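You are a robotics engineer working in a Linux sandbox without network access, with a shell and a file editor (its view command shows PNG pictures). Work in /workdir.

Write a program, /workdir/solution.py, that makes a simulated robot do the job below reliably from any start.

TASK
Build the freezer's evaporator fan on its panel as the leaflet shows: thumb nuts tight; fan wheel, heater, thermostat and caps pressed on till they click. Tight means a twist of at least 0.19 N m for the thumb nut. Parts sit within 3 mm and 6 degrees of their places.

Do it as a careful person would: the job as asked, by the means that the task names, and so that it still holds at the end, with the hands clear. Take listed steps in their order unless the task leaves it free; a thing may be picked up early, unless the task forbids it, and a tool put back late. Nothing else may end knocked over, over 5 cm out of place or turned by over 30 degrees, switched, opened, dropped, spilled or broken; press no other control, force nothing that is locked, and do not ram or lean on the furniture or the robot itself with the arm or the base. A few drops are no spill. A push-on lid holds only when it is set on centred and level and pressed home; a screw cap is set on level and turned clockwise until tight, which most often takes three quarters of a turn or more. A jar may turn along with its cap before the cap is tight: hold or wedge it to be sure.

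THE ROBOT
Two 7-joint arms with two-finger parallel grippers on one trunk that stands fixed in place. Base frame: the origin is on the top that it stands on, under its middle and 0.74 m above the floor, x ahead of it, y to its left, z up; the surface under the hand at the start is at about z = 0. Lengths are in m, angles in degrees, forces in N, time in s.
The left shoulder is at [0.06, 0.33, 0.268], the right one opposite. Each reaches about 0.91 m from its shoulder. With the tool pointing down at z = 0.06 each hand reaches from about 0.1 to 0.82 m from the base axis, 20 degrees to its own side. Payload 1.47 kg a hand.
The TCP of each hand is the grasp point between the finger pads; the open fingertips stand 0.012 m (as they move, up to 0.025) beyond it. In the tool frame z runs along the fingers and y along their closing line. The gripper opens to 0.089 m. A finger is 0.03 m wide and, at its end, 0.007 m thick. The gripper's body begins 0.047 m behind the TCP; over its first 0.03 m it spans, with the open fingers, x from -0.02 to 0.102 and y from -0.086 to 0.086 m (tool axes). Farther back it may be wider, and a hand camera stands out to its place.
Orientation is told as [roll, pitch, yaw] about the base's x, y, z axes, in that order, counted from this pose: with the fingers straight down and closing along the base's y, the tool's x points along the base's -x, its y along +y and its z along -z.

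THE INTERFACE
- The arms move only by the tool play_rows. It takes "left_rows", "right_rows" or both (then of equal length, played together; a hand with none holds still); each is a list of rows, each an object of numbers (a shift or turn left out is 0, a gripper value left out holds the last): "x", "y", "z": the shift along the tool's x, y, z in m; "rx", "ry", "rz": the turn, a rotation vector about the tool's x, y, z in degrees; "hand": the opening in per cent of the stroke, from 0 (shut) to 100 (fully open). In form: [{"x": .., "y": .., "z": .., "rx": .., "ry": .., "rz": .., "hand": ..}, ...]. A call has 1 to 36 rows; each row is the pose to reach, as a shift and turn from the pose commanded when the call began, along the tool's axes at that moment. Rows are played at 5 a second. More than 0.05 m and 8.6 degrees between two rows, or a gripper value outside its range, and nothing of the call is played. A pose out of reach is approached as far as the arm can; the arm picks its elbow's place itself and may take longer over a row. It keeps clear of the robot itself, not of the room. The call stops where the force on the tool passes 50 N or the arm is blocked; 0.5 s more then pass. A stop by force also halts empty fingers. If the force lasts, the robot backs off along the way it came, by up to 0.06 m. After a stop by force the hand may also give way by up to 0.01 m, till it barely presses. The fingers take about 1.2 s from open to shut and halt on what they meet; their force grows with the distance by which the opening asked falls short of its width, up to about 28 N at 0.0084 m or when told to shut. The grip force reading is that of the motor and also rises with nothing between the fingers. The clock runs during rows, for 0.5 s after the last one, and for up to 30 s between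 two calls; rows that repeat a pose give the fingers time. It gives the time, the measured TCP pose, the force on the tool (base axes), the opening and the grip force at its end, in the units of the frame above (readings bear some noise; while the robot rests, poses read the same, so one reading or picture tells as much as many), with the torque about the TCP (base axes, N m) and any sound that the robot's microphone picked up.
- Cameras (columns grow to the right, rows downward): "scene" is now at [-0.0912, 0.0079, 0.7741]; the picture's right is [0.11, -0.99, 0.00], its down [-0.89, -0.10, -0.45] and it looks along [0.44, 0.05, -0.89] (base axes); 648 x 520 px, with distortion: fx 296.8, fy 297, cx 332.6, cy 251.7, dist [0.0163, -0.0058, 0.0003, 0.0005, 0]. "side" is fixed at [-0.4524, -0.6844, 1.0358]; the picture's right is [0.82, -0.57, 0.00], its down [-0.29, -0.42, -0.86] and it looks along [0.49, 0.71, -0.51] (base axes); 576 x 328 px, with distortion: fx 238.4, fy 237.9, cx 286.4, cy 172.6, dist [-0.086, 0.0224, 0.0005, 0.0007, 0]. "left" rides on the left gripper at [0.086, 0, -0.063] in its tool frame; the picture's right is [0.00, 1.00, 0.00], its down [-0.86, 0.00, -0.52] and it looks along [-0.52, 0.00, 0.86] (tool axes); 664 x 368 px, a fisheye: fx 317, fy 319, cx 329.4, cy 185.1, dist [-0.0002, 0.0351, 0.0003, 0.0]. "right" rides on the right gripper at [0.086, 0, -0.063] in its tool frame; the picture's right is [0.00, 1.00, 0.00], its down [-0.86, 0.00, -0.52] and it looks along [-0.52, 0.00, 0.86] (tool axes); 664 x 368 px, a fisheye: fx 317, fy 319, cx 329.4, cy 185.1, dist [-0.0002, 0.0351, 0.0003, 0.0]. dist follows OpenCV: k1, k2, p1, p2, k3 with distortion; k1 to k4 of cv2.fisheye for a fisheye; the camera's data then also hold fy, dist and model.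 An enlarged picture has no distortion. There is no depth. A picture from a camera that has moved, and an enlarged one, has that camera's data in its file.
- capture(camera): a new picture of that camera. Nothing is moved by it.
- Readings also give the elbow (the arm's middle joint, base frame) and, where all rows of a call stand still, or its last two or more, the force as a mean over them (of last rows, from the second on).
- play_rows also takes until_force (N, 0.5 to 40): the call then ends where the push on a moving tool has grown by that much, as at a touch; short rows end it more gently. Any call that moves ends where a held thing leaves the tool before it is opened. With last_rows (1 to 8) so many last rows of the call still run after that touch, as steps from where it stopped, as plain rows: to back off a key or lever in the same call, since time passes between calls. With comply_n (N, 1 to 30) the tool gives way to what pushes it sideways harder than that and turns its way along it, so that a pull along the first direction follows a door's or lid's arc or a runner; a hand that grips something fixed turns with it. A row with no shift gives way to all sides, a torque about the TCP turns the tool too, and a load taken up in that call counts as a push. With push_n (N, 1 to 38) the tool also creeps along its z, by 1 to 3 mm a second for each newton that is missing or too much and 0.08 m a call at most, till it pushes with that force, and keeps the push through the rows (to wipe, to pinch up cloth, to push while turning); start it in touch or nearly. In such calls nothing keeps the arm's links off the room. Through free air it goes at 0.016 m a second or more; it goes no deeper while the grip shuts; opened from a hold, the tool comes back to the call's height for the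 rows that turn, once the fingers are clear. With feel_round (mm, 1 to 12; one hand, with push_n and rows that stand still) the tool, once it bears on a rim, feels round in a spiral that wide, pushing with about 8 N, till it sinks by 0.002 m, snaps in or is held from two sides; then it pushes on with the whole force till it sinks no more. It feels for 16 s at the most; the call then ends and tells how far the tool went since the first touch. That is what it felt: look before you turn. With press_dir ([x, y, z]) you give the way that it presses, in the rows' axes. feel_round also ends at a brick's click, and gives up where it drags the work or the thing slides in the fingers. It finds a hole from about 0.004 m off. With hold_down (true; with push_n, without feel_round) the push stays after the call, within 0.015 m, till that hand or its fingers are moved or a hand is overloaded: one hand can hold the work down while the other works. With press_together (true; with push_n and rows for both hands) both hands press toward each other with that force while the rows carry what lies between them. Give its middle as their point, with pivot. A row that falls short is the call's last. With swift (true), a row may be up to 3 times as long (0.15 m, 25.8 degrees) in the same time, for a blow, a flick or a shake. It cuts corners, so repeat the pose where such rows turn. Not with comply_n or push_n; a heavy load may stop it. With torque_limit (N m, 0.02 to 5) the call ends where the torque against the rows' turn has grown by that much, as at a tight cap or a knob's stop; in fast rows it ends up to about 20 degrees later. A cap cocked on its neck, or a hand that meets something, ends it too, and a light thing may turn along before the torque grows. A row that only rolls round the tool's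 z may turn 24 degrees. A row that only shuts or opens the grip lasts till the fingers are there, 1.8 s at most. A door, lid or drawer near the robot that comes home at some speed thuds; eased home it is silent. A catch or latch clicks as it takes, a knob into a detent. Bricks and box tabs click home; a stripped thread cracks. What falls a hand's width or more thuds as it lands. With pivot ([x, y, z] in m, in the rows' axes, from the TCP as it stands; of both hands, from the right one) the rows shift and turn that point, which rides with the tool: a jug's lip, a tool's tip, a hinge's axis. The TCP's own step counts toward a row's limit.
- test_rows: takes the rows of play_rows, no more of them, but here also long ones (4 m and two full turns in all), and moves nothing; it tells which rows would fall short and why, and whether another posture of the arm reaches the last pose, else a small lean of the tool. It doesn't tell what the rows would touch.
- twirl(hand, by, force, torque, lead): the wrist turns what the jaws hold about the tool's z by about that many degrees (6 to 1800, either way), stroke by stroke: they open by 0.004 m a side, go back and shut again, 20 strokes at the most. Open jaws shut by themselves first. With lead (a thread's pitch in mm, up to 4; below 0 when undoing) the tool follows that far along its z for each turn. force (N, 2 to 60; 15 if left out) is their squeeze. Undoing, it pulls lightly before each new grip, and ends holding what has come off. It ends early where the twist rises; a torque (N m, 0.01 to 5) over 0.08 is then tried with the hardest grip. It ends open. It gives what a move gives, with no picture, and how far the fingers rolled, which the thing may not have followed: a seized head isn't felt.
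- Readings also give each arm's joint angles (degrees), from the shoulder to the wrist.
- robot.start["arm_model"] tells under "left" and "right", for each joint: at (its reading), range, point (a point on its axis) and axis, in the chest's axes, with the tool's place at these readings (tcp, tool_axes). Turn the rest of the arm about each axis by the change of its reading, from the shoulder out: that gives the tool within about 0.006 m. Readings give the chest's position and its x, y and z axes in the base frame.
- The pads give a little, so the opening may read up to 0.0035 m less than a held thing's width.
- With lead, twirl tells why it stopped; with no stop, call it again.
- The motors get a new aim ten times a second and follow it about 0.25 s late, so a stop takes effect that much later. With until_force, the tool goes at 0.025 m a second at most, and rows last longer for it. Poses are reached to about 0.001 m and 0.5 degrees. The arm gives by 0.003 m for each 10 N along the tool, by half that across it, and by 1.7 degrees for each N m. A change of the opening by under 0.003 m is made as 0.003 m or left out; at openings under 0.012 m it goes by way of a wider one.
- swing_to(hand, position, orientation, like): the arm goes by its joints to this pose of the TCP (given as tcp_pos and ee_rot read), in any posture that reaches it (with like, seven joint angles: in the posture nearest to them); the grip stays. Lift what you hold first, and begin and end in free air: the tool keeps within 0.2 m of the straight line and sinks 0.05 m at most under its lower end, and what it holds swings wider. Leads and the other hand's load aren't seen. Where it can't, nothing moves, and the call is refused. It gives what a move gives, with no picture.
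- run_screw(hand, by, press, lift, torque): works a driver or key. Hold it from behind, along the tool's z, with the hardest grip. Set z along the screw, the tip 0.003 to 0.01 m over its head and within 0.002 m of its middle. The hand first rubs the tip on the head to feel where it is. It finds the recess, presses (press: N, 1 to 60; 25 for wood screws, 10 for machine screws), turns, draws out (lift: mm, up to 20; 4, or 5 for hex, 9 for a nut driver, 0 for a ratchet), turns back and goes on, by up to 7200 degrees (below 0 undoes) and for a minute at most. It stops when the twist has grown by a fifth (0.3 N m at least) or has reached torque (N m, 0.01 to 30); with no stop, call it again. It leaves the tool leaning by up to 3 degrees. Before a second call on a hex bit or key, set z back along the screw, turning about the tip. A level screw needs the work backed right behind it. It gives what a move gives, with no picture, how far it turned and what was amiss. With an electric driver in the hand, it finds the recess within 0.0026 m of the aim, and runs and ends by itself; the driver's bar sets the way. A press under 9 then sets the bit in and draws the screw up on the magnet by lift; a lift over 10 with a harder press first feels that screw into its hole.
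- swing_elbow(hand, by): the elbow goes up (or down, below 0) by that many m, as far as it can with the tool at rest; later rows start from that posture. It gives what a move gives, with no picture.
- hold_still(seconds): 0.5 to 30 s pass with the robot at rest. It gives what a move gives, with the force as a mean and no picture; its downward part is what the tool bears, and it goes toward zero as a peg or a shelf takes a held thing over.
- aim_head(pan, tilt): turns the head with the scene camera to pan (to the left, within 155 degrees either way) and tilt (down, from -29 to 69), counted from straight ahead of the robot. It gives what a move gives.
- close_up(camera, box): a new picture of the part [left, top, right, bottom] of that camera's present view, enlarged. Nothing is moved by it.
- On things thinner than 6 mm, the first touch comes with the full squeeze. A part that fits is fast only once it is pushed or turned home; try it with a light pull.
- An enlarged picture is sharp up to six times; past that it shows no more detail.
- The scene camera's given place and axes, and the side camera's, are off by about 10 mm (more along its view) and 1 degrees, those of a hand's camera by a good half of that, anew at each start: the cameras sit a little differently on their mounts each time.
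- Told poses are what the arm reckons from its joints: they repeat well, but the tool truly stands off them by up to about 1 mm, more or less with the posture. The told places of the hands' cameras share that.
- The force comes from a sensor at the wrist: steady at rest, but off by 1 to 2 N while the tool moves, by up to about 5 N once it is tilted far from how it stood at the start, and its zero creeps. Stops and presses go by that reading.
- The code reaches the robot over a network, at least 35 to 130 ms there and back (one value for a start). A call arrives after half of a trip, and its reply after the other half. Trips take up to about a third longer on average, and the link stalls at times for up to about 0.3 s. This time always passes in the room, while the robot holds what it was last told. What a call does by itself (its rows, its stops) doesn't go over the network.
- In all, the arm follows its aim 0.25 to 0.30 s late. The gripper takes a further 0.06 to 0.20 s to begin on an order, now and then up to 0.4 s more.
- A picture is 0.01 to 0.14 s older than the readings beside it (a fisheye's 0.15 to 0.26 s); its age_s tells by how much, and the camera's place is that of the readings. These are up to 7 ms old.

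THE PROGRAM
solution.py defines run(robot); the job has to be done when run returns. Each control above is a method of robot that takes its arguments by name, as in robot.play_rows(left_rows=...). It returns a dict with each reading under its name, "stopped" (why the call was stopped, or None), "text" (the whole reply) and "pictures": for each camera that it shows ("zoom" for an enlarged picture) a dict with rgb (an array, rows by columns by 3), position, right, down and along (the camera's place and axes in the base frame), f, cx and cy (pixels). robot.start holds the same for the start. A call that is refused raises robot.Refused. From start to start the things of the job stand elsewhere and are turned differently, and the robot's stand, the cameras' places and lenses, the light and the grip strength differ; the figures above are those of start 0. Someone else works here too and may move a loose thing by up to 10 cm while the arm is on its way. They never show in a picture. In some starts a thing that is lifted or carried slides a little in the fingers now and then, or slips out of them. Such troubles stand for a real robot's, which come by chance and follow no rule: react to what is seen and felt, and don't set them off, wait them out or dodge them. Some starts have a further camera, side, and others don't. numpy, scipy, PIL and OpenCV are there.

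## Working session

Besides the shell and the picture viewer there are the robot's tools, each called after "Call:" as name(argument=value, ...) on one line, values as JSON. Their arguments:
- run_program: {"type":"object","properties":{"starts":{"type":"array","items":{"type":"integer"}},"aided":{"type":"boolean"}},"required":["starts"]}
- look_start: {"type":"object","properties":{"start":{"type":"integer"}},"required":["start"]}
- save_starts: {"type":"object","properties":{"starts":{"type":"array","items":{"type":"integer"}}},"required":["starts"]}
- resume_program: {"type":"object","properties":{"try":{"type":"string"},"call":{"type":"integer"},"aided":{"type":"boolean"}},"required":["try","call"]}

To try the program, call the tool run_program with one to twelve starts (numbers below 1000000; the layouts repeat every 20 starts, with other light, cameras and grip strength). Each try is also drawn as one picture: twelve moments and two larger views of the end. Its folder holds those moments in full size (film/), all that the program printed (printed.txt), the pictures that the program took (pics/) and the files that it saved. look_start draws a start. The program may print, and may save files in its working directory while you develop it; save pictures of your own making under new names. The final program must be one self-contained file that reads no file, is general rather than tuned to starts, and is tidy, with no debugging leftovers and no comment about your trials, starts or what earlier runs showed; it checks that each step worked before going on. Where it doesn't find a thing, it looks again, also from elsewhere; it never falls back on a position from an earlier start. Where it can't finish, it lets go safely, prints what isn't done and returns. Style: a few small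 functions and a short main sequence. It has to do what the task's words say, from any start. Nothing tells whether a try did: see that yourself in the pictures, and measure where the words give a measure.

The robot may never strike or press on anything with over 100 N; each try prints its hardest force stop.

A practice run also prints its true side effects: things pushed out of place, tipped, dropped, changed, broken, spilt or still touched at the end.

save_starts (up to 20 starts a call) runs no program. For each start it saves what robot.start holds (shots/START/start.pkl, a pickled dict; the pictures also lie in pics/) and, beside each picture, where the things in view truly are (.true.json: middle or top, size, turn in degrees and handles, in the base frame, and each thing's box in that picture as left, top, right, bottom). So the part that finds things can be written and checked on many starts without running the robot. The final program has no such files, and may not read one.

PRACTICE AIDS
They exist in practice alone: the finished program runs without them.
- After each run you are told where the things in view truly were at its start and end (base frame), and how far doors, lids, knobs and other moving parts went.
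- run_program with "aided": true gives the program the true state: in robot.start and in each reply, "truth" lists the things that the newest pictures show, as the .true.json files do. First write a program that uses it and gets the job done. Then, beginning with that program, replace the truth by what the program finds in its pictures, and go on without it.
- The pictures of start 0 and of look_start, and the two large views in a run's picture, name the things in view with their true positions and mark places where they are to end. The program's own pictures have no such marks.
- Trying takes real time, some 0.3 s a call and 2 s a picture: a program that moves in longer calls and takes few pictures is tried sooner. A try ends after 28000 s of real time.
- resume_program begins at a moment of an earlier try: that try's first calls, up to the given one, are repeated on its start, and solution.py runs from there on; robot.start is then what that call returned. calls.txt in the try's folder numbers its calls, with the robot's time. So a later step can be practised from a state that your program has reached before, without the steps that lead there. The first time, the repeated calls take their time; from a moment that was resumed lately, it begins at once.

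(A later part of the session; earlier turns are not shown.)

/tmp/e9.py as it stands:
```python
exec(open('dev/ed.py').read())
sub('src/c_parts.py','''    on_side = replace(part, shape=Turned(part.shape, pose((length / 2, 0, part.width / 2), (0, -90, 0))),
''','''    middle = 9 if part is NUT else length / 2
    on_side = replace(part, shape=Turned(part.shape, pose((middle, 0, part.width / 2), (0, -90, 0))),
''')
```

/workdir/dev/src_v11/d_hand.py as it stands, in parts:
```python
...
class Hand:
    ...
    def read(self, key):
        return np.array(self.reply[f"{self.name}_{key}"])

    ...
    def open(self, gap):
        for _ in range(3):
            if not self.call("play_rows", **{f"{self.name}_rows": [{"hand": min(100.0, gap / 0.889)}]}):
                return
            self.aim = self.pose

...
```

```bash
cd /workdir && cat src/g_main.py; cat dev/e9.py dev/e11.py dev/mk.sh dev/res.py; ps aux | grep python | head; nproc
```

```text
# ---------------------------------------------------------------- the job

def park(hand):
    if not hand.parked:
        withdraw(hand)
        hand.parked = hover(hand, 240, 520 * hand.side, 300)


def call_up(hands, hand):
    """Gets the other arm out of this one's way."""
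    park(next(other for other in hands if other is not hand))
    return hand


def get_ready(hands, bench):
    left, right = hands
    find_panel(call_up(hands, right), bench)
    for hand in (right, left):
        calibrate(call_up(hands, hand), bench)
        x, y, yaw = next(place for place in LOOKOUTS if place[1] * hand.side > 0)
        hover(hand, x, y, CARRY, yaw)
        survey(hand, bench)


def locate(hands, bench, part):
    """The loose part of this kind that is easiest to get at; looks round till one is known."""
    def rank(thing):
        return not thing.urgent, 30 * len(bench.failures(thing)) + easiest(bench, thing)[0]

    for _ in range(2):
        for x, y, yaw in sorted(LOOKOUTS, key=lambda place: hands[place[1] < 100].parked):
            if not bench.known(part) and hover(call_up(hands, hands[y < 100]), x, y, CARRY, yaw):
                survey(hands[y < 100], bench)
        if bench.known(part):
            return min(bench.known(part), key=rank)
        bench.upset.add(part.name)
    raise Trouble(f"no {part.name} was found")


def clear(hand, bench):
    """Gets the hand up and empty."""
    for _ in range(3):
        try:
            withdraw(hand)
            return hand.part and put_down(hand, bench)
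        except Setback:
            pass


def attempt(hand, bench, step, thing):
    """One go at a step: with a loose thing or, without one, at a part that may be on its seat already."""
    try:
        if not thing:
            return finish(hand, bench, step, visit(hand, bench, step))
        make_room(hand, bench, thing)
        take(hand, bench, thing)
        if hand.part is step.part:
            finish(hand, bench, step, put_on(hand, bench, step))
        else:
            set_aside(hand, bench, thing)
    except Setback as setback:
        print(f"{step.part.name}: {setback}")
        bench.upset.add(step.part.name)
        bench.failed += [replace(thing)] if thing else []
        clear(hand, bench)
        lost_over_seat = thing and apart(hand.pose, overhead(bench.panel @ step.seat)) < 60   # the seat is visited first
        if step.part in bench.missing() and not lost_over_seat:
            survey(hand, bench)


def do_step(hands, bench, step):
    done, taken = len(bench.done), len(bench.taken)
    for go in range(1, 25):
        thing, seat = locate(hands, bench, step.part), bench.panel @ step.seat
        nearer, farther = sorted(hands, key=lambda hand: max(hand.reach(thing.pose), hand.reach(seat) * (thing.part is step.part)))
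        hand = call_up(hands, farther if thing.refusals % 2 or go % 4 == 0 else nearer)
        attempt(hand, bench, step, thing)
        if hand.part:
            break
        if len(bench.done) == done and len(bench.taken) > taken and step.part in bench.missing():
            attempt(call_up(hands, min(hands, key=lambda hand: hand.reach(seat))), bench, step, None)
        if len(bench.done) > done:
            return
    raise Trouble(f"the {step.part.name} could not be put on")


def run(robot):
    hands, bench = [Hand(robot, "left"), Hand(robot, "right")], Bench()
    try:
        get_ready(hands, bench)
        for step in STEPS:
            do_step(hands, bench, step)
        print("The fan is built.")
    except (Trouble, robot.Refused) as trouble:
        print(f"Stopped: {trouble}. Not put on:", ", ".join(step.part.name for step in STEPS[len(bench.done):]))
    for hand in hands:
        clear(hand, bench)
        park(hand)

_run, _ready, _step, _seated, _print, _loose, _slide = run, get_ready, do_step, measure_seated, print, fit_loose, slide_on
def print(*a, **k):
    if "file" not in k: say("PRINT", *a); a = (f"[{DBG['calls']}]",) + a
    _print(*a, **k)
def get_ready(hands, bench):
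    if STATE: return load_state(STATE, bench, hands)
    DBG["fits"] = False; _ready(hands, bench); DBG["fits"] = True
    say("mounts", [as_vector(h.mount @ inverse(MOUNT)) for h in hands], as_vector(bench.panel), [p.name for p in bench.missing()])
def do_step(hands, bench, step):
    k = [i for i, s in enumerate(STEPS) if s is step][0]
    if k < len(bench.done) or k >= LAST: return
    say("=====", k, step.part.name); keep(k); _step(hands, bench, step)
def measure_seated(hand, bench, step, seat, *a):
    off = _seated(hand, bench, step, seat, *a)
    if off is None: return say("SEATED", step.part.name, "none")
    c = (inverse(bench.panel @ seat) @ hand.pose)[:3, :3]
    say("SEATED", step.part.name, as_vector(off), "tool", c.T @ off[:3, 3]); return off
def slide_on(hand, bench, step, seat):
    try: _slide(hand, bench, step, seat)
    finally: hand.part and say("HEIGHT", step.part.name, round(height(hand, bench) - seat[2, 3], 2))
_sightings = sightings
def sightings(view, bench, part, tiles):
    seen = list(_sightings(view, bench, part, tiles))
    if seen: say("SEEN", part.name, "tilt", part.tilt, *[f"{s:.0f}@{np.round(t.pose[:3, 3])}" for s, t in seen[:6]])
    return seen
_arrive = arrive
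def arrive(hand, goals, solids, *a):
    k = _arrive(hand, goals, solids, *a); say("CROWD", round(crowding(*goals[k][:2], solids)), "dislike", round(goals[k][2]), "lean", round(180 - tilt_of(goals[k][0]))); return k
LAST = 20
def run(robot):
    try: _run(Spy(robot))
    except Exception as e:
        import traceback; say("CRASH", traceback.format_exc()); _print("CRASH", repr(e)[:150])
    finally: _flush(); say("END", f"cpu {time.process_time():.0f}")

# practice only: lets parts fall at random moments of the carry
RNG = np.random.default_rng()
DROPS = {}
def plan_drops():
    ks = [k for k in range(20) if RNG.random() < CHANCE.get(STEPS[k].part.name, SMALL)]
    DROPS.update({k: str(RNG.choice(["lift", "path", "over", "high", "low"], p=MOMENTS if k != 15 else [0, .55, .3, .1, .05])) for k in ks}); _print("DROPS", DROPS); say("DROPS", DROPS)
CHANCE, SMALL, MOMENTS = {"motor": .15, "strap": .15, "spacer": .15, "bush": .2, "thumb nut": .5, "fan wheel": .3, "thermostat": .5, "heater": .3, "guard": .9}, .25, [.2, .4, .2, .15, .05]
def let_fall(hand, bench, when):
    k = len(bench.done)
    if DROPS.get(k) != when: return
    del DROPS[k]; part, hand.part = hand.part, None; bench.upset.add(part.name)
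    say("DROP", k, part.name, when, as_vector(inverse(bench.panel) @ hand.pose @ hand.held)); hand.open(part.width + 3)
    hand.robot.hold_still(seconds=0.5); hand.part = part; hand.grip(part); keep(f"{k}d")
_arr, _mh = arrive_over_seat, measure_held
def arrive_over_seat(hand, bench, step):
    if hand.part and DROPS.get(len(bench.done)) == "lift":
        back = hand.aim; hand.lift(-RNG.uniform(0, 130)); let_fall(hand, bench, "lift"); hand.move(back)
    start = hand.pose; seat = _arr(hand, bench, step)
    if hand.part:
        if DROPS.get(len(bench.done)) == "path":
            T = hand.aim.copy(); f = RNG.uniform(0.05, 0.55); T[:2, 3] += f * (start - T)[:2, 3]; back = hand.aim; hand.move(T)
            let_fall(hand, bench, "path"); hand.move(back)
        let_fall(hand, bench, "over")
    return seat
def measure_held(hand, bench):
    step = STEPS[len(bench.done)]; above = height(hand, bench) - max(step.entry, step.shaft)
    if hand.part is step.part and above < 35: let_fall(hand, bench, "high" if above > 15 else "low")
    return _mh(hand, bench)
_ready2 = get_ready
def get_ready(hands, bench):
    _ready2(hands, bench)
    if not STATE or REPLAN: plan_drops()
REPLAN = False
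_listen, _survey = Hand.listen, survey
def listen(self, reply):
    t = reply.get("truth")
    if t: DBG["truth"] = t["things"] if isinstance(t, dict) else t
    return _listen(self, reply)
Hand.listen = listen
def survey(hand, bench):
    _survey(hand, bench); k = len(bench.done)
    if k < 20 and STEPS[k].part.name in bench.upset:
        say("TRUTH", *[f"{[round(1000 * c) for c in t['centre']]}/{t['tilt']}" for t in DBG.get("truth", []) if STEPS[k].part.name.split()[-1] in str(t.get("name", ""))])
_step2 = do_step
def do_step(hands, bench, step):
    try: _step2(hands, bench, step)
    except Trouble as e:
        k = len(bench.done); print("FAILED", k, e)
        if k < 6 or k == 15 or any(h.part for h in hands): raise
        bench.done.append(step); bench.loose = [t for t in bench.loose if t.part.name != step.part.name]
cd /workdir; cat src/[a-z]_*.py dev/debug.py "$@" > solution.py
import sys,pickle,base64,zlib,subprocess
f,*exp=sys.argv[1:]
s=pickle.load(open(f,'rb')); s=s.get('state',s)
subprocess.run(['sh','dev/mk.sh',*exp])
open('solution.py','a').write('\nSTATE = pickle.loads(zlib.decompress(base64.b64decode(%r)))\n'%base64.b64encode(zlib.compress(pickle.dumps(s))))
print('call',s['calls'],'done',s['done'])
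agent    13338  0.0  0.0   4320  2696 ?        S    13:32   0:00 grep python
2
```

```bash
cd /workdir && ls runs | tail -30; ls runs/044_start11 runs/044_start12 runs/044_start14 runs/044_start17 runs/044_start15 | head -150; cat dev/debug.py
```

```text
041_start75
041_start76
041_start77
041_start78
041_start79
041_start80
041_start81
041_start82
041_start83
042_start72
042_start76
042_start79
043_start0
043_start1
043_start2
043_start3
043_start4
043_start5
043_start6
043_start7
043_start8
043_start9
044_start10
044_start11
044_start12
044_start13
044_start14
044_start15
044_start16
044_start17
runs/044_start11:
calls.txt
film
film.png
log.txt
pics
printed.txt
s_0.pkl
s_1.pkl
s_10.pkl
s_11.pkl
s_12.pkl
s_12d.pkl
s_13.pkl
s_14.pkl
s_15.pkl
s_16.pkl
s_17.pkl
s_18.pkl
s_19.pkl
s_2.pkl
s_2d.pkl
s_3.pkl
s_4.pkl
s_5.pkl
s_6.pkl
s_7.pkl
s_8.pkl
s_9.pkl
solution.py
v0003.jpg
v0003.pkl
v0005.jpg
v0005.pkl
v0007.jpg
v0007.pkl
v0009.jpg
v0009.pkl
v0011.jpg
v0011.pkl
v0013.jpg
v0013.pkl
v0016.jpg
v0016.pkl
v0018.jpg
v0018.pkl
v0020.jpg
v0020.pkl
v0022.jpg
v0022.pkl
v0024.jpg
v0024.pkl
v0027.jpg
v0027.pkl
v0030.jpg
v0030.pkl
v0033.jpg
v0033.pkl
v0038.jpg
v0038.pkl
v0039.jpg
v0039.pkl
v0041.jpg
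v0041.pkl
v0042.jpg
v0042.pkl
v0044.jpg
v0044.pkl
v0045.jpg
v0045.pkl
v0052.jpg
v0052.pkl
v0053.jpg
v0053.pkl
v0057.jpg
v0057.pkl
v0060.jpg
v0060.pkl
v0063.jpg
v0063.pkl
v0072.jpg
v0072.pkl
v0075.jpg
v0075.pkl
v0078.jpg
v0078.pkl
v0081.jpg
v0081.pkl
v0086.jpg
v0086.pkl
v0087.jpg
v0087.pkl
v0089.jpg
v0089.pkl
v0090.jpg
v0090.pkl
v0092.jpg
v0092.pkl
v0093.jpg
v0093.pkl
v0100.jpg
v0100.pkl
v0101.jpg
v0101.pkl
v0105.jpg
v0105.pkl
v0108.jpg
v0108.pkl
v0111.jpg
v0111.pkl
v0116.jpg
v0116.pkl
v0117.jpg
v0117.pkl
v0122.jpg
v0122.pkl
v0123.jpg
v0123.pkl
v0130.jpg
v0130.pkl
v0132.jpg
v0132.pkl
v0133.jpg
v0133.pkl
v0139.jpg
v0139.pkl
v0140.jpg
v0140.pkl
v0144.jpg
v0144.pkl
v0147.jpg
v0147.pkl
v0150.jpg
v0150.pkl
v0155.jpg
v0155.pkl
v0156.jpg
v0156.pkl
v0158.jpg
v0158.pkl
v0159.jpg
v0159.pkl
v0161.jpg
v0161.pkl
v0162.jpg
v0162.pkl
v0169.jpg
v0169.pkl
v0170.jpg
v0170.pkl


# ================================================================ development hooks
import re, pickle, base64, zlib, os
np.set_printoptions(precision=2, suppress=True, linewidth=220)
DBG = {"n": 0, "calls": 0, "pics": True, "last": None, "items": [], "t": 0}
_LOG = open("log.txt", "w", buffering=1)
def say(*a): print(f"[{DBG['calls']} {DBG['t']:.0f}s]", *a, file=_LOG)
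def _name(shape):
    for k, v in globals().items():
        if v is shape or (isinstance(v, Part) and v.shape is shape): return k
    return "?"
def _flush():
    v = DBG["last"]
    if v is None or not DBG["pics"]: return
    im = np.ascontiguousarray(v.rgb[..., ::-1].astype(np.uint8)); raw = im.copy()
    for shape, T, others, share in DBG["items"]:
        P, px, n = v.edges(shape, T, 5 * apart(v.camera, T) / v.lens[0, 0], others)
        if not len(P): continue
        off, st = v.nearest_edges(px, n, 2.5)
        for p, o, t in zip(px, off, st):
            cv2.circle(im, tuple(np.round(p * 16).astype(int)), 14, ((0, 255, 0) if share > .45 else (255, 200, 0)) if t > 0 and abs(o) < 1.3 else (0, 0, 255), -1, cv2.LINE_AA, 4)
    cv2.putText(im, v.tag, (5, 18), 0, .6, (0, 255, 255), 2)
    cv2.imwrite(f"v{v.tag}.jpg", im, [1, 88])
    pickle.dump(dict(png=cv2.imencode(".jpg", raw, [1, 97])[1], lens=v.lens, camera=v.camera, tool=v.tool, gap=v.gap, state=v.state), open(f"v{v.tag}.pkl", "wb"))
    DBG["last"], DBG["items"] = None, []
_look, _fit = Hand.look, fit
def look(self, *a, **k):
    _flush(); v = _look(self, *a, **k); DBG["n"] += 1
    v.tag, v.tool, v.gap, v.state = f"{DBG['calls']:04d}", self.pose, self.gap, dump_state(); DBG["last"] = v; return v
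Hand.look = look
def fit(views, shape, start, slack, reach=3.0, others=(), frame=None, give=0.01):
    f = _fit(views, shape, start, slack, reach, others, frame, give)
    if views[-1] is DBG["last"]:
        DBG["items"] = [i for i in DBG["items"] if not (apart(i[1], f.pose) < 12 and (i[0] is shape or i[0] is PANEL))] + [(shape, f.pose, list(others), f.share)]
    if DBG.get("fits", True) and shape is PANEL_DETAILS:
        (_name(shape) in ("PANEL_DETAILS",) or apart(views[-1].camera, start) < 215) and say("   fit", _name(shape), f"{f.share:.2f}/{f.count}", as_vector(f.pose), "d", np.r_[f.pose[:3, 3] - start[:3, 3], as_vector(f.pose @ inverse(start))[3:]])
    return f
_fit_part = fit_part
def fit_part(views, part, starts, *a, **k):
    f = DBG['lastfit'] = _fit_part(views, part, starts, *a, **k); start = starts[len(starts) // 2 if len(starts) > 20 else 0]
    if views[-1] is DBG["last"]: DBG["items"] = [i for i in DBG["items"] if not (apart(i[1], f.pose) < 15 and i[0] is part.shape)] + [(part.shape, f.pose, list(a[2]), f.share)]
    if DBG.get("fits", True) and apart(views[-1].camera, start) < 215:
        say("   fit", part.name + "~" * (_name(part.shape) == "?"), f"{f.share:.2f}/{f.count}", as_vector(f.pose), "d", np.r_[f.pose[:3, 3] - start[:3, 3], as_vector(f.pose @ inverse(start))[3:]])
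    return f
def _pack(v):
    if isinstance(v, Fit): return ("FIT", list(v))
    if isinstance(v, Part):
        if v is PARTS[v.name]: return ("PART", _name(v.shape))
        return ("VARIANT2", (_name(PARTS[v.name].shape), v.tilt, dict(centre=v.centre, width=v.width, shifts=v.shifts, turns=v.turns, tips=v.tips, lean=v.lean)))
    if isinstance(v, Thing): return ("THING", _pack(vars(v)))
    if isinstance(v, Step): return ("STEP", [i for i, s in enumerate(STEPS) if s is v][0])
    if isinstance(v, list): return [_pack(x) for x in v]
    if isinstance(v, dict): return {k: _pack(x) for k, x in v.items() if k not in ("robot", "reply", "other", "bumps")}
    return v
def _unpack(v):
    if isinstance(v, tuple) and len(v) == 2 and isinstance(v[0], str) and v[0] == "VARIANT2": return replace(tipped(globals()[v[1][0]], v[1][1]) if v[1][1] else globals()[v[1][0]], **v[1][2])
    if isinstance(v, tuple) and len(v) == 2 and isinstance(v[0], str) and v[0] == "VARIANT": return replace(tipped(globals()[v[1][0]], {0: 90, 1: 180}.get(v[1][1], v[1][1])), **v[1][2])
    if isinstance(v, tuple) and len(v) == 2 and isinstance(v[0], str):
        return Fit(*v[1][:3]) if v[0] == "FIT" else globals()[v[1]] if v[0] == "PART" else STEPS[v[1]] if v[0] == "STEP" else Thing(**{k: x for k, x in _unpack(v[1]).items() if k != 'tries'})
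    if isinstance(v, list): return [_unpack(x) for x in v]
    if isinstance(v, dict): return {k: _unpack(x) for k, x in v.items()}
    return v
def dump_state():
    if "bench" not in DBG: return None
    return dict(bench=_pack(vars(DBG["bench"])), hands=[_pack(vars(h)) for h in DBG["hands"]], calls=DBG["calls"], done=len(DBG["bench"].done))
def load_state(s, b, hs):
    vars(b).update(_unpack(s["bench"])); b.bumps = []
    for h, d in zip(hs, s["hands"]): vars(h).update(_unpack(d))
    DBG["calls"] = s["calls"]
def keep(name): pickle.dump(dump_state(), open(f"s_{name}.pkl", "wb"))
STATE = None
_hinit, _binit = Hand.__init__, Bench.__init__
def hinit(self, *a):
    _hinit(self, *a); DBG.setdefault("hands", []).append(self)
def binit(self, *a):
    _binit(self, *a); DBG["bench"] = self
Hand.__init__, Bench.__init__ = hinit, binit
class Spy:
    def __init__(s, r): s.r, s.start, s.Refused = r, r.start, r.Refused
    def __getattr__(s, k):
        f = getattr(s.r, k)
        def g(**a):
            DBG["calls"] += 1
            try: r = f(**a)
            except s.r.Refused as e:
                say("REFUSED", k, {x: y for x, y in a.items() if "rows" not in x and x != "like"}, str(e)[:200]); raise
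            DBG["t"] = r.get("time", DBG["t"])
            h = a.get("hand") or ("left" if "left_rows" in a else "right")
            extra = [l.split("; the commanded")[0].replace("the force on the tool changed by as much as was asked", "TOUCH") for l in r["text"].split("\n") if not re.match(r"(stops so far|time|left_|right_|chest|head|left joints|right joints)", l)]
            if k == "test_rows":
                if "short" in r["text"]: say("test", r["text"][:200])
            elif k not in ("close_up", "capture") and (DBG.get("moves", True) or extra):
                say(k, h, {x: y for x, y in a.items() if "rows" not in x and x not in ("like", "hand", "position", "orientation")} or "", np.array(r[h + "_tcp_pos"]) * 1000, r[h + "_ee_rot"], "F", r[h + "_contact_force"], "gap", round(r[h + "_finger_gap"] * 1000, 1),
                    np.round(r[h + "_joint angles"]).astype(int) if k == "swing_to" else "", *extra)
            return r
        return g
```

```bash
cd /workdir && df -h . | tail -1; python3 dev/res.py runs/044_start11/s_14.pkl dev/e9.py
```

```text
/dev/vda        252G   22G   60G  27% /
call 618 done 14
```

Call:
resume_program(try="044_start11", call=618, aided=true)

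```text
start 11: the program ran to its end; ended at 1774 s after 227 calls; force stops 0; side effects: none; picture: runs/045_start11/film.png
truly, at the start (base frame, m): fan panel middle [0.24, 0.032, 0.073], turned -34.0 degrees; motor bush middle [0.318, 0.441, 0.011], turned -83.0 degrees; motor bush middle [0.325, 0.384, 0.011], turned -83.0 degrees; fan motor middle [0.369, 0.304, 0.053], turned -83.0 degrees; long spacer middle [0.377, 0.451, 0.032], turned -83.0 degrees; long spacer middle [0.384, 0.396, 0.032], turned -83.0 degrees; motor strap middle [0.223, 0.311, 0.009], turned -83.0 degrees; fan guard middle [0.426, -0.24, 0.012], turned -90.0 degrees; red grommet middle [0.311, -0.298, 0.01], turned -90.0 degrees; red grommet middle [0.422, -0.337, 0.01], turned 38.0 degrees; red grommet middle [0.259, -0.399, 0.01], turned -41.0 degrees; red grommet middle [0.251, -0.294, 0.01], turned 154.0 degrees; thumb nut middle [0.261, 0.432, 0.011], turned -83.0 degrees; thumb nut middle [0.205, 0.425, 0.011], turned -83.0 degrees; evaporator fan wheel middle [0.27, -0.214, 0.019], turned -90.0 degrees; push cap middle [0.274, 0.348, 0.014], turned -83.0 degrees
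truly, at the end (base frame, m): fan panel middle [0.24, 0.032, 0.073], turned -34.0 degrees; motor bush middle [0.195, 0.063, 0.061], turned 173.0 degrees; motor bush middle [0.195, 0.063, 0.019], turned -95.0 degrees; fan motor middle [0.203, 0.075, 0.063], turned -33.0 degrees; long spacer middle [0.233, 0.036, 0.04], turned 72.0 degrees; long spacer middle [0.157, 0.088, 0.04], turned 162.0 degrees; motor strap middle [0.194, 0.062, 0.073], turned -34.0 degrees; fan guard middle [0.196, 0.062, 0.136], turned 56.0 degrees; red grommet middle [0.284, 0.08, 0.122], turned -17.0 degrees; red grommet middle [0.106, 0.045, 0.122], turned -166.0 degrees; red grommet middle [0.212, -0.026, 0.122], turned 36.0 degrees; red grommet middle [0.178, 0.151, 0.122], turned 32.0 degrees; thumb nut middle [0.233, 0.037, 0.084], turned 109.0 degrees; thumb nut middle [0.156, 0.088, 0.084], turned 164.0 degrees; evaporator fan wheel middle [0.195, 0.063, 0.108], turned 56.0 degrees; push cap middle [0.177, 0.151, 0.142], turned -128.0 degrees
[844] The fan is built.
```

```bash
cd /workdir && grep -v "   fit" runs/045_start11/log.txt | cut -c1-200 | head -70; cat /tmp/plan.txt | tail -12
```

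```text
[618 0s] ===== 14 grommet
[619 1423s] swing_to right  [ 329.4 -229.9  244. ] [-0.1, 0.0, -90.0] F [-0.4, -0.5, 0.4] gap 21.5 [ 21 -38   0 147   0  71 -69]
[621 1429s] swing_to right  [ 330.1 -110.8  245. ] [-0.1, -0.1, -90.1] F [-0.7, -0.6, 0.5] gap 21.5 [ 38 -24   1 138   0  67 -51]
[622 1429s] SEEN grommet tilt 0 28@[239. -53.  11.] 28@[239. -53.  11.]
[622 1429s] SEEN grommet tilt 30 15@[237. -54.  11.]
[623 1438s] swing_to right  [ 240.  -519.7  300.5] [-0.2, -0.1, -179.9] F [-0.7, -0.5, 0.4] gap 21.5 [-47 -43   0 141   0  82 -47]
[624 1454s] swing_to left  [248.8 -61.6 245. ] [0.0, -24.8, 135.0] F [-0.4, -0.2, 0.0] gap 22.0 [27 16 39 97 -1 94 21]
[625 1454s] CROWD 23 dislike 164 lean 25
[627 1456s] play_rows left  [247.6 -61.7 245. ] [0.0, -24.8, 135.0] F [-0.3, -0.4, 0.2] gap 24.9 
[628 1464s] play_rows left {'until_force': 8} [246.3 -61.7  81.2] [0.0, -24.8, 135.0] F [-0.5, -0.6, 0.1] gap 24.9 
[629 1464s] SEEN grommet tilt 0 135@[239. -53.  12.]
[630 1469s] play_rows left {'until_force': 6} [234.4 -48.6  42.7] [0.0, -24.8, 135.0] F [-0.3, -0.7, 0.0] gap 24.9 
[631 1470s] play_rows left  [234.4 -48.6  42.7] [0.0, -24.8, 135.0] F [-0.2, -0.6, 0.1] gap 13.6 
[632 1471s] play_rows left {'until_force': 9} [236.7 -51.4  50. ] [0.0, -24.8, 135.0] F [-0.3, -0.6, -0.1] gap 14.5  stopped in row 3 (left hand): the held thing left the tool
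[633 1474s] play_rows left {'until_force': 9} [247.2 -62.4  82.4] [0.0, -24.8, 135.0] F [-0.8, -0.5, -0.1] gap 14.5 
[634 1476s] play_rows left  [247.7 -61.8 245.2] [0.1, -25.0, 135.0] F [-0.3, -0.7, 0.3] gap 14.5 
[635 1478s] swing_to left  [349.  425.5 244.6] [0.0, -25.0, -158.8] F [-0.7, -0.5, 0.0] gap 14.5 [-11 -11  -8 125   0  92   3]
[636 1478s] CROWD 1 dislike 0 lean 25
[637 1480s] play_rows left  [331.4 417.9  79.3] [0.1, -25.0, -158.8] F [-0.7, -0.5, 0.2] gap 14.5 
[638 1485s] play_rows left {'until_force': 4} [332.1 418.2  39.7] [0.1, -25.0, -158.8] F [-0.6, -0.6, -0.1] gap 14.5  stopped in row 23 (left hand): TOUCH
[639 1486s] play_rows left  [332.1 418.2  39.7] [0.1, -25.0, -158.7] F [-0.6, -0.7, 0.0] gap 22.0 
[640 1487s] play_rows left  [342.5 422.9  65. ] [0.1, -25.0, -158.7] F [-0.5, -0.5, -0.1] gap 22.0 
[641 1489s] play_rows left  [342.5 422.  244.8] [0.1, -24.9, -158.8] F [-0.5, -0.5, 0.0] gap 22.0 
[642 1490s] swing_to left  [337.7 420.6 245.4] [0.1, 0.0, 180.0] F [-0.5, -0.5, -0.3] gap 22.0 [-18 -37   0 146   0  70 -18]
[643 1490s] SEEN grommet tilt 0 25@[331. 418.   4.]
[643 1490s] SEEN grommet tilt 30 20@[329. 418.   4.] 19@[329. 418.   3.]
[643 1490s] SEEN grommet tilt 90 10@[331. 416.   4.]
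[644 1502s] swing_to left  [331.  418.6 245.1] [0.0, 0.0, -119.9] F [-0.5, -0.5, -0.2] gap 22.0 [-19 -38   0 147   0  71  42]
[645 1502s] CROWD 1 dislike 0 lean 0
[647 1504s] play_rows left  [331.1 418.6 245.1] [0.0, 0.0, -120.0] F [-0.5, -0.5, -0.2] gap 25.2 
[648 1512s] play_rows left {'until_force': 8} [331.4 418.5  70.7] [-0.1, 0.0, -120.0] F [-0.4, -0.4, 0.2] gap 25.2 
[649 1512s] SEEN grommet tilt 0 206@[332. 418.   4.]
[649 1512s] SEEN grommet tilt 90 71@[335. 419.   2.]
[650 1517s] play_rows left {'until_force': 6} [331.7 418.2  30.2] [0.0, 0.0, -120.0] F [-0.6, -0.4, 0.2] gap 25.2 
[651 1518s] play_rows left  [331.7 418.2  30.2] [0.0, 0.0, -120.0] F [-0.6, -0.4, 0.2] gap 13.9 
[653 1521s] play_rows left {'until_force': 9} [332.  418.1  50.7] [0.0, 0.0, -120.0] F [-0.6, -0.5, -0.2] gap 14.5 
[654 1523s] play_rows left  [331.7 417.6 244.9] [0.0, 0.0, -120.0] F [-0.6, -0.6, 0.0] gap 14.5 
[655 1525s] swing_to left  [281.6  80.1 245.2] [-0.5, 0.1, -173.7] F [-0.5, -0.6, 0.1] gap 14.5 [ 46 -27   2 140   1  68  54]
[656 1525s] CROWD 12 dislike 2 lean 0
[659 1528s] play_rows left  [282.9  79.7 199.4] [0.0, -0.1, -174.4] F [-0.7, -0.6, 0.1] gap 14.5 
[662 1530s] play_rows left {'until_force': 6} [282.8  80.  176.3] [0.0, -0.1, -174.4] F [-0.5, -0.6, 0.1] gap 14.5 
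[665 1533s] play_rows left {'until_force': 6} [282.   79.8 172.2] [0.0, -0.1, -174.4] F [-0.5, -0.4, 0.1] gap 14.5 
[666 1535s] play_rows left {'until_force': 6} [282.3  79.5 167.6] [0.0, -0.1, -174.4] F [-0.6, -0.4, 0.1] gap 14.8 
[667 1538s] play_rows left {'until_force': 6} [282.5  79.5 144.3] [0.0, -0.1, -174.4] F [-0.7, -0.5, 0.0] gap 14.8 
[668 1540s] play_rows left {'until_force': 6} [283.1  79.3 141.5] [0.0, -0.1, -174.4] F [-1.1, 0.4, 3.5] gap 14.8 
[669 1540s] HEIGHT grommet -0.05
[670 1541s] play_rows left  [282.9  79.3 140.3] [0.0, -0.1, -174.4] F [-0.7, -0.4, 0.1] gap 21.5 
[671 1542s] play_rows left  [282.3  79.9 165.6] [0.0, -0.1, -174.4] F [-0.5, -0.5, -0.1] gap 21.5 
[673 1542s] SEATED grommet [ 0.44  0.14  0.32  0.1  -0.04  0.  ] tool [ 0.34  0.31 -0.32]
[674 1545s] play_rows left  [282.5  80.1 244.8] [0.0, -0.1, -174.4] F [-0.6, -0.4, -0.2] gap 21.5 
[674 1545s] ===== 15 guard
[675 1548s] swing_to left  [239.8 520.4 300.1] [0.2, 0.1, -179.9] F [-0.7, -0.6, 0.1] gap 21.5 [-48 -44   1 141   1  82 -47]
[676 1552s] swing_to right  [ 425.7 -239.2  244.9] [-0.2, -0.1, -180.0] F [-0.6, -0.2, 0.3] gap 21.5 [ 13 -18   1 133   0  66  13]
[677 1552s] CROWD 2 dislike 0 lean 0
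[679 1553s] play_rows right  [ 424.5 -239.2  244.6] [0.3, 0.0, -179.9] F [-0.5, -0.1, 0.4] gap 38.3 
[680 1555s] play_rows right  [ 425.6 -239.9   76. ] [0.3, -0.1, -179.9] F [-0.4, -0.1, 0.5] gap 38.3 
[682 1558s] play_rows right {'until_force': 6} [ 426.1 -239.5   36.8] [0.3, -0.1, -179.8] F [-0.4, -0.2, 0.4] gap 38.3 
[683 1559s] play_rows right  [ 426.1 -239.5   37. ] [0.3, -0.1, -179.8] F [-0.9, 0.0, 1.5] gap 30.7 
[686 1562s] play_rows right {'until_force': 9} [ 426.1 -239.8   56.8] [0.3, 0.0, -179.8] F [-0.4, -0.2, -0.3] gap 30.7 
[687 1565s] play_rows right  [ 426.8 -238.8  244.5] [0.3, -0.1, -179.9] F [-0.4, -0.5, -0.3] gap 30.7 
[688 1567s] swing_to right  [193.8  62.7 244.8] [0.4, -0.1, -34.4] F [-0.3, -0.1, -0.4] gap 30.7 [ 66 -11   5 126   1  65 -75]
[689 1567s] CROWD 1 dislike 4 lean 0
[693 1571s] play_rows right  [194.6  62.3 204.8] [0.2, 0.0, -33.6] F [-0.6, -0.2, -0.3] gap 30.7 
[697 1575s] play_rows right {'until_force': 6} [194.5  62.4 181.1] [0.2, 0.1, -33.6] F [-0.4, -0.1, -0.3] gap 30.7 
[701 1578s] play_rows right {'until_force': 6} [194.5  62.4 178.2] [0.2, 0.1, -33.6] F [-0.7, -0.3, -0.3] gap 30.7 
[702 1581s] play_rows right {'until_force': 6} [194.4  62.3 173.1] [0.2, 0.1, -33.7] F [-0.7, -0.4, -0.4] gap 30.7 
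[703 1582s] play_rows right {'until_force': 6} [194.2  62.5 164.4] [0.2, 0.0, -33.6] F [-0.7, -0.1, -0.2] gap 30.7 
[704 1584s] play_rows right {'until_force': 6} [194.3  62.9 160.9] [0.3, 0.0, -33.6] F [-0.2, 0.2, 0.9] gap 30.7 
[704 1584s] HEIGHT guard -0.32
[705 1585s] play_rows right  [194.3  62.6 159.5] [0.3, 0.0, -33.7] F [-0.3, 0.0, 0.4] gap 35.7 
8 043_start8 41s bush[1, 97]
9 043_start9 47s
10 044_start10 40s bush[1, 97]
11 044_start11 45s
12 044_start12 43s bush[1, 97]
13 044_start13 45s bush[1, 97]
14 044_start14 42s bush[1, 97] (grommet?)
15 044_start15 44s bush[1, 97] heater[111, 2]
16 044_start16 47s
17 044_start17 44s bush[1, 97]
18 036_start38 41s bush[1, 97]
19 042_start79 33s (thumb nut?) (fan wheel?) (grommet?)
```

```bash
cd /workdir && python3 dev/res.py runs/044_start12/s_14.pkl dev/e9.py
```

```text
call 667 done 14
```

Call:
resume_program(try="044_start12", call=667, aided=true)

```text
start 12: the program ran to its end; ended at 1982 s after 242 calls; force stops 0; side effects: none; picture: runs/046_start12/film.png
truly, at the start (base frame, m): fan panel middle [0.295, 0.033, 0.073], turned -87.0 degrees; motor bush middle [0.367, 0.449, 0.011], turned -88.0 degrees; motor bush middle [0.369, 0.391, 0.011], turned -88.0 degrees; fan motor middle [0.405, 0.307, 0.053], turned -88.0 degrees; long spacer middle [0.427, 0.453, 0.032], turned -88.0 degrees; long spacer middle [0.428, 0.398, 0.032], turned -88.0 degrees; motor strap middle [0.26, 0.328, 0.009], turned -88.0 degrees; fan guard middle [0.426, -0.24, 0.012], turned -90.0 degrees; red grommet middle [0.298, -0.38, 0.01], turned -107.0 degrees; red grommet middle [0.346, -0.336, 0.01], turned 57.0 degrees; red grommet middle [0.248, -0.289, 0.01], turned -69.0 degrees;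 red grommet middle [0.252, -0.345, 0.01], turned -35.0 degrees; thumb nut middle [0.309, 0.445, 0.011], turned -88.0 degrees; thumb nut middle [0.253, 0.443, 0.011], turned -88.0 degrees; evaporator fan wheel middle [0.27, -0.214, 0.019], turned -90.0 degrees; push cap middle [0.314, 0.36, 0.014], turned -88.0 degrees
truly, at the end (base frame, m): fan panel middle [0.295, 0.033, 0.073], turned -87.0 degrees; motor bush middle [0.293, 0.089, 0.061], turned 114.0 degrees; motor bush middle [0.292, 0.089, 0.019], turned -156.0 degrees; fan motor middle [0.307, 0.089, 0.063], turned -88.0 degrees; long spacer middle [0.295, 0.042, 0.04], turned -87.0 degrees; long spacer middle [0.29, 0.134, 0.04], turned -146.0 degrees; motor strap middle [0.292, 0.088, 0.073], turned 93.0 degrees; fan guard middle [0.292, 0.087, 0.136], turned 3.0 degrees; red grommet middle [0.231, 0.021, 0.122], turned 110.0 degrees; red grommet middle [0.225, 0.149, 0.122], turned -176.0 degrees; red grommet middle [0.359, 0.028, 0.122], turned -30.0 degrees; thumb nut middle [0.294, 0.042, 0.084], turned 136.0 degrees; thumb nut middle [0.29, 0.134, 0.084], turned 160.0 degrees; evaporator fan wheel middle [0.293, 0.089, 0.108], turned -87.0 degrees; push cap middle [0.353, 0.155, 0.142], turned -24.0 degrees; push cap middle [0.225, 0.149, 0.142], turned -76.0 degrees
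[908] The fan is built.
```

```bash
cd /workdir && grep -E "=====|PRINT|CROWD|SEEN|CRASH|REFUSED" runs/046_start12/log.txt | cut -c1-200 | head -30; python3 dev/res.py runs/044_start14/s_19.pkl dev/e9.py
```

```text
[667 0s] ===== 14 grommet
[669 1630s] SEEN grommet tilt 90 23@[ 233. -139.    0.] 23@[ 233. -139.    0.] 23@[ 233. -139.    0.] 23@[ 236. -139.    0.]
[676 1646s] CROWD 59 dislike 164 lean 25
[680 1656s] SEEN grommet tilt 90 70@[ 231. -141.    0.]
[691 1678s] CROWD 1 dislike 41 lean 25
[699 1692s] SEEN guard tilt 0 252@[ 428. -244.    5.]
[699 1692s] SEEN grommet tilt 90 16@[ 399. -345.    4.] 11@[ 400. -343.    4.]
[701 1699s] CROWD 1 dislike 40 lean 20
[705 1708s] SEEN grommet tilt 90 174@[ 398. -344.    3.]
[711 1721s] CROWD 159 dislike 0 lean 60
[718 1735s] SEEN grommet tilt 0 26@[ 400. -363.    4.]
[718 1735s] SEEN grommet tilt 30 21@[ 398. -363.    4.]
[718 1735s] SEEN grommet tilt 90 8@[ 402. -363.    4.] 8@[ 401. -361.    4.]
[720 1742s] CROWD 1 dislike 0 lean 0
[724 1751s] SEEN grommet tilt 0 186@[ 400. -363.    4.]
[724 1751s] SEEN grommet tilt 90 52@[ 401. -363.    4.] 54@[ 403. -361.    3.]
[731 1764s] CROWD 11 dislike 2 lean 0
[749 1782s] ===== 15 guard
[751 1786s] CROWD 1 dislike 0 lean 0
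[763 1801s] CROWD 1 dislike 4 lean 0
[783 1824s] ===== 16 cap
[786 1831s] CROWD 1 dislike 0 lean 0
[797 1845s] CROWD 21 dislike 6 lean 1
[815 1864s] ===== 17 cap
[817 1869s] CROWD 1 dislike 0 lean 0
[828 1883s] CROWD 19 dislike 2 lean 0
[846 1902s] ===== 18 cap
[848 1908s] CROWD 1 dislike 0 lean 0
[859 1922s] CROWD 21 dislike 2 lean 0
[877 1941s] ===== 19 cap
call 886 done 19
```

Call:
resume_program(try="044_start14", call=886, aided=true)

```text
start 14: the program ran to its end; ended at 2198 s after 52 calls; force stops 0; side effects: none; picture: runs/047_start14/film.png
truly, at the start (base frame, m): fan panel middle [0.25, 0.065, 0.073], turned 178.0 degrees; motor bush middle [0.359, 0.415, 0.011], turned -89.0 degrees; motor bush middle [0.361, 0.357, 0.011], turned -89.0 degrees; fan motor middle [0.397, 0.273, 0.053], turned -89.0 degrees; long spacer middle [0.419, 0.419, 0.032], turned -89.0 degrees; long spacer middle [0.42, 0.364, 0.032], turned -89.0 degrees; motor strap middle [0.252, 0.294, 0.009], turned -89.0 degrees; fan guard middle [0.426, -0.24, 0.012], turned -90.0 degrees; red grommet middle [0.251, -0.307, 0.01], turned -66.0 degrees; red grommet middle [0.36, -0.119, 0.006], turned -148.0 degrees; red grommet middle [0.238, -0.347, 0.01], turned 108.0 degrees; red grommet middle [0.408, -0.139, 0.006], turned 63.0 degrees; thumb nut middle [0.301, 0.411, 0.011], turned -89.0 degrees; thumb nut middle [0.245, 0.409, 0.011], turned -89.0 degrees; evaporator fan wheel middle [0.27, -0.214, 0.019], turned -90.0 degrees; push cap middle [0.306, 0.326, 0.014], turned -89.0 degrees
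truly, at the end (base frame, m): fan panel middle [0.25, 0.065, 0.073], turned 178.0 degrees; motor bush middle [0.306, 0.065, 0.061], turned 164.0 degrees; motor bush middle [0.305, 0.064, 0.019], turned -110.0 degrees; fan motor middle [0.305, 0.051, 0.063], turned 178.0 degrees; long spacer middle [0.259, 0.065, 0.04], turned -170.0 degrees; long spacer middle [0.351, 0.062, 0.04], turned -180.0 degrees; motor strap middle [0.306, 0.064, 0.073], turned -1.0 degrees; fan guard middle [0.305, 0.064, 0.136], turned -91.0 degrees; red grommet middle [0.368, -0.001, 0.122], turned 104.0 degrees; red grommet middle [0.243, 0.129, 0.122], turned -130.0 degrees; red grommet middle [0.371, 0.126, 0.122], turned -53.0 degrees; red grommet middle [0.24, 0.002, 0.122], turned -44.0 degrees; thumb nut middle [0.351, 0.063, 0.084], turned 155.0 degrees; thumb nut middle [0.259, 0.065, 0.084], turned -66.0 degrees; evaporator fan wheel middle [0.306, 0.065, 0.108], turned -91.0 degrees; push cap middle [0.371, 0.126, 0.142], turned -10.0 degrees
[937] The fan is built.
```

```bash
cd /workdir && grep -E "=====|PRINT|CROWD|SEEN|CRASH|REFUSED" runs/047_start14/log.txt | cut -c1-200 | head -30; python3 dev/res.py runs/044_start17/s_14.pkl dev/e9.py
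```

```text
[886 0s] ===== 19 cap
[888 2085s] CROWD 9 dislike 170 lean 62
[892 2095s] SEEN cap tilt 0 215@[361. 150.  12.]
[892 2095s] SEEN cap tilt 180 100@[361. 150.   9.]
[898 2115s] CROWD 2 dislike 0 lean 62
[905 2130s] SEEN cap tilt 0 32@[377. 393.   4.]
[905 2130s] SEEN cap tilt 30 27@[374. 393.   4.] 30@[378. 394.   4.]
[905 2130s] SEEN cap tilt 90 16@[377. 394.   4.] 11@[472. 315.  -0.] 16@[474. 247.   0.]
[905 2130s] SEEN cap tilt 150 20@[373. 393.   4.]
[905 2130s] SEEN cap tilt 180 23@[378. 393.   4.]
[907 2147s] CROWD 1 dislike 0 lean 0
[911 2156s] SEEN cap tilt 0 262@[377. 394.   4.]
[911 2156s] SEEN cap tilt 90 97@[374. 394.   3.] 87@[374. 394.  -0.]
[911 2156s] SEEN cap tilt 180 172@[377. 394.   1.]
[918 2171s] CROWD 21 dislike 2 lean 0
[937 2196s] PRINT The fan is built.
call 634 done 14
```

Call:
resume_program(try="044_start17", call=634, aided=true)

```text
start 17: the program ran to its end; ended at 1807 s after 232 calls; force stops 0; side effects: none; picture: runs/048_start17/film.png
truly, at the start (base frame, m): fan panel middle [0.27, 0.07, 0.073], turned -152.0 degrees; motor bush middle [0.341, 0.488, 0.011], turned -89.0 degrees; motor bush middle [0.342, 0.43, 0.011], turned -89.0 degrees; fan motor middle [0.377, 0.346, 0.053], turned -89.0 degrees; long spacer middle [0.401, 0.491, 0.032], turned -89.0 degrees; long spacer middle [0.402, 0.436, 0.032], turned -89.0 degrees; motor strap middle [0.233, 0.368, 0.009], turned -89.0 degrees; fan guard middle [0.426, -0.19, 0.012], turned -90.0 degrees; red grommet middle [0.365, -0.301, 0.01], turned -1.0 degrees; red grommet middle [0.33, -0.246, 0.01], turned -76.0 degrees; red grommet middle [0.271, -0.248, 0.01], turned -90.0 degrees; red grommet middle [0.281, -0.278, 0.01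], turned 87.0 degrees; thumb nut middle [0.283, 0.484, 0.011], turned -89.0 degrees; thumb nut middle [0.227, 0.483, 0.011], turned -89.0 degrees; evaporator fan wheel middle [0.27, -0.164, 0.019], turned -90.0 degrees; push cap middle [0.288, 0.399, 0.014], turned -89.0 degrees
truly, at the end (base frame, m): fan panel middle [0.27, 0.07, 0.073], turned -152.0 degrees; motor bush middle [0.32, 0.096, 0.061], turned -172.0 degrees; motor bush middle [0.319, 0.096, 0.019], turned -132.0 degrees; fan motor middle [0.326, 0.084, 0.063], turned -153.0 degrees; long spacer middle [0.278, 0.074, 0.04], turned -154.0 degrees; long spacer middle [0.36, 0.116, 0.04], turned -152.0 degrees; motor strap middle [0.319, 0.095, 0.073], turned -152.0 degrees; fan guard middle [0.318, 0.095, 0.136], turned -62.0 degrees; red grommet middle [0.292, 0.009, 0.122], turned -26.0 degrees; thumb nut middle [0.36, 0.116, 0.084], turned -166.0 degrees; thumb nut middle [0.278, 0.074, 0.084], turned -77.0 degrees; evaporator fan wheel middle [0.32, 0.096, 0.108], turned -153.0 degrees; push cap middle [0.406, 0.068, 0.142], turned -92.0 degrees; push cap middle [0.346, 0.181, 0.142], turned -142.0 degrees; push cap middle [0.292, 0.009, 0.142], turned 77.0 degrees; push cap middle [0.233, 0.122, 0.142], turned -102.0 degrees
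[865] The fan is built.
```

```bash
cd /workdir && sh dev/mk.sh dev/e9.py dev/e11.py && python3 -c "import ast;ast.parse(open('solution.py').read())" && wc -l solution.py
```

```text
1712 solution.py
```

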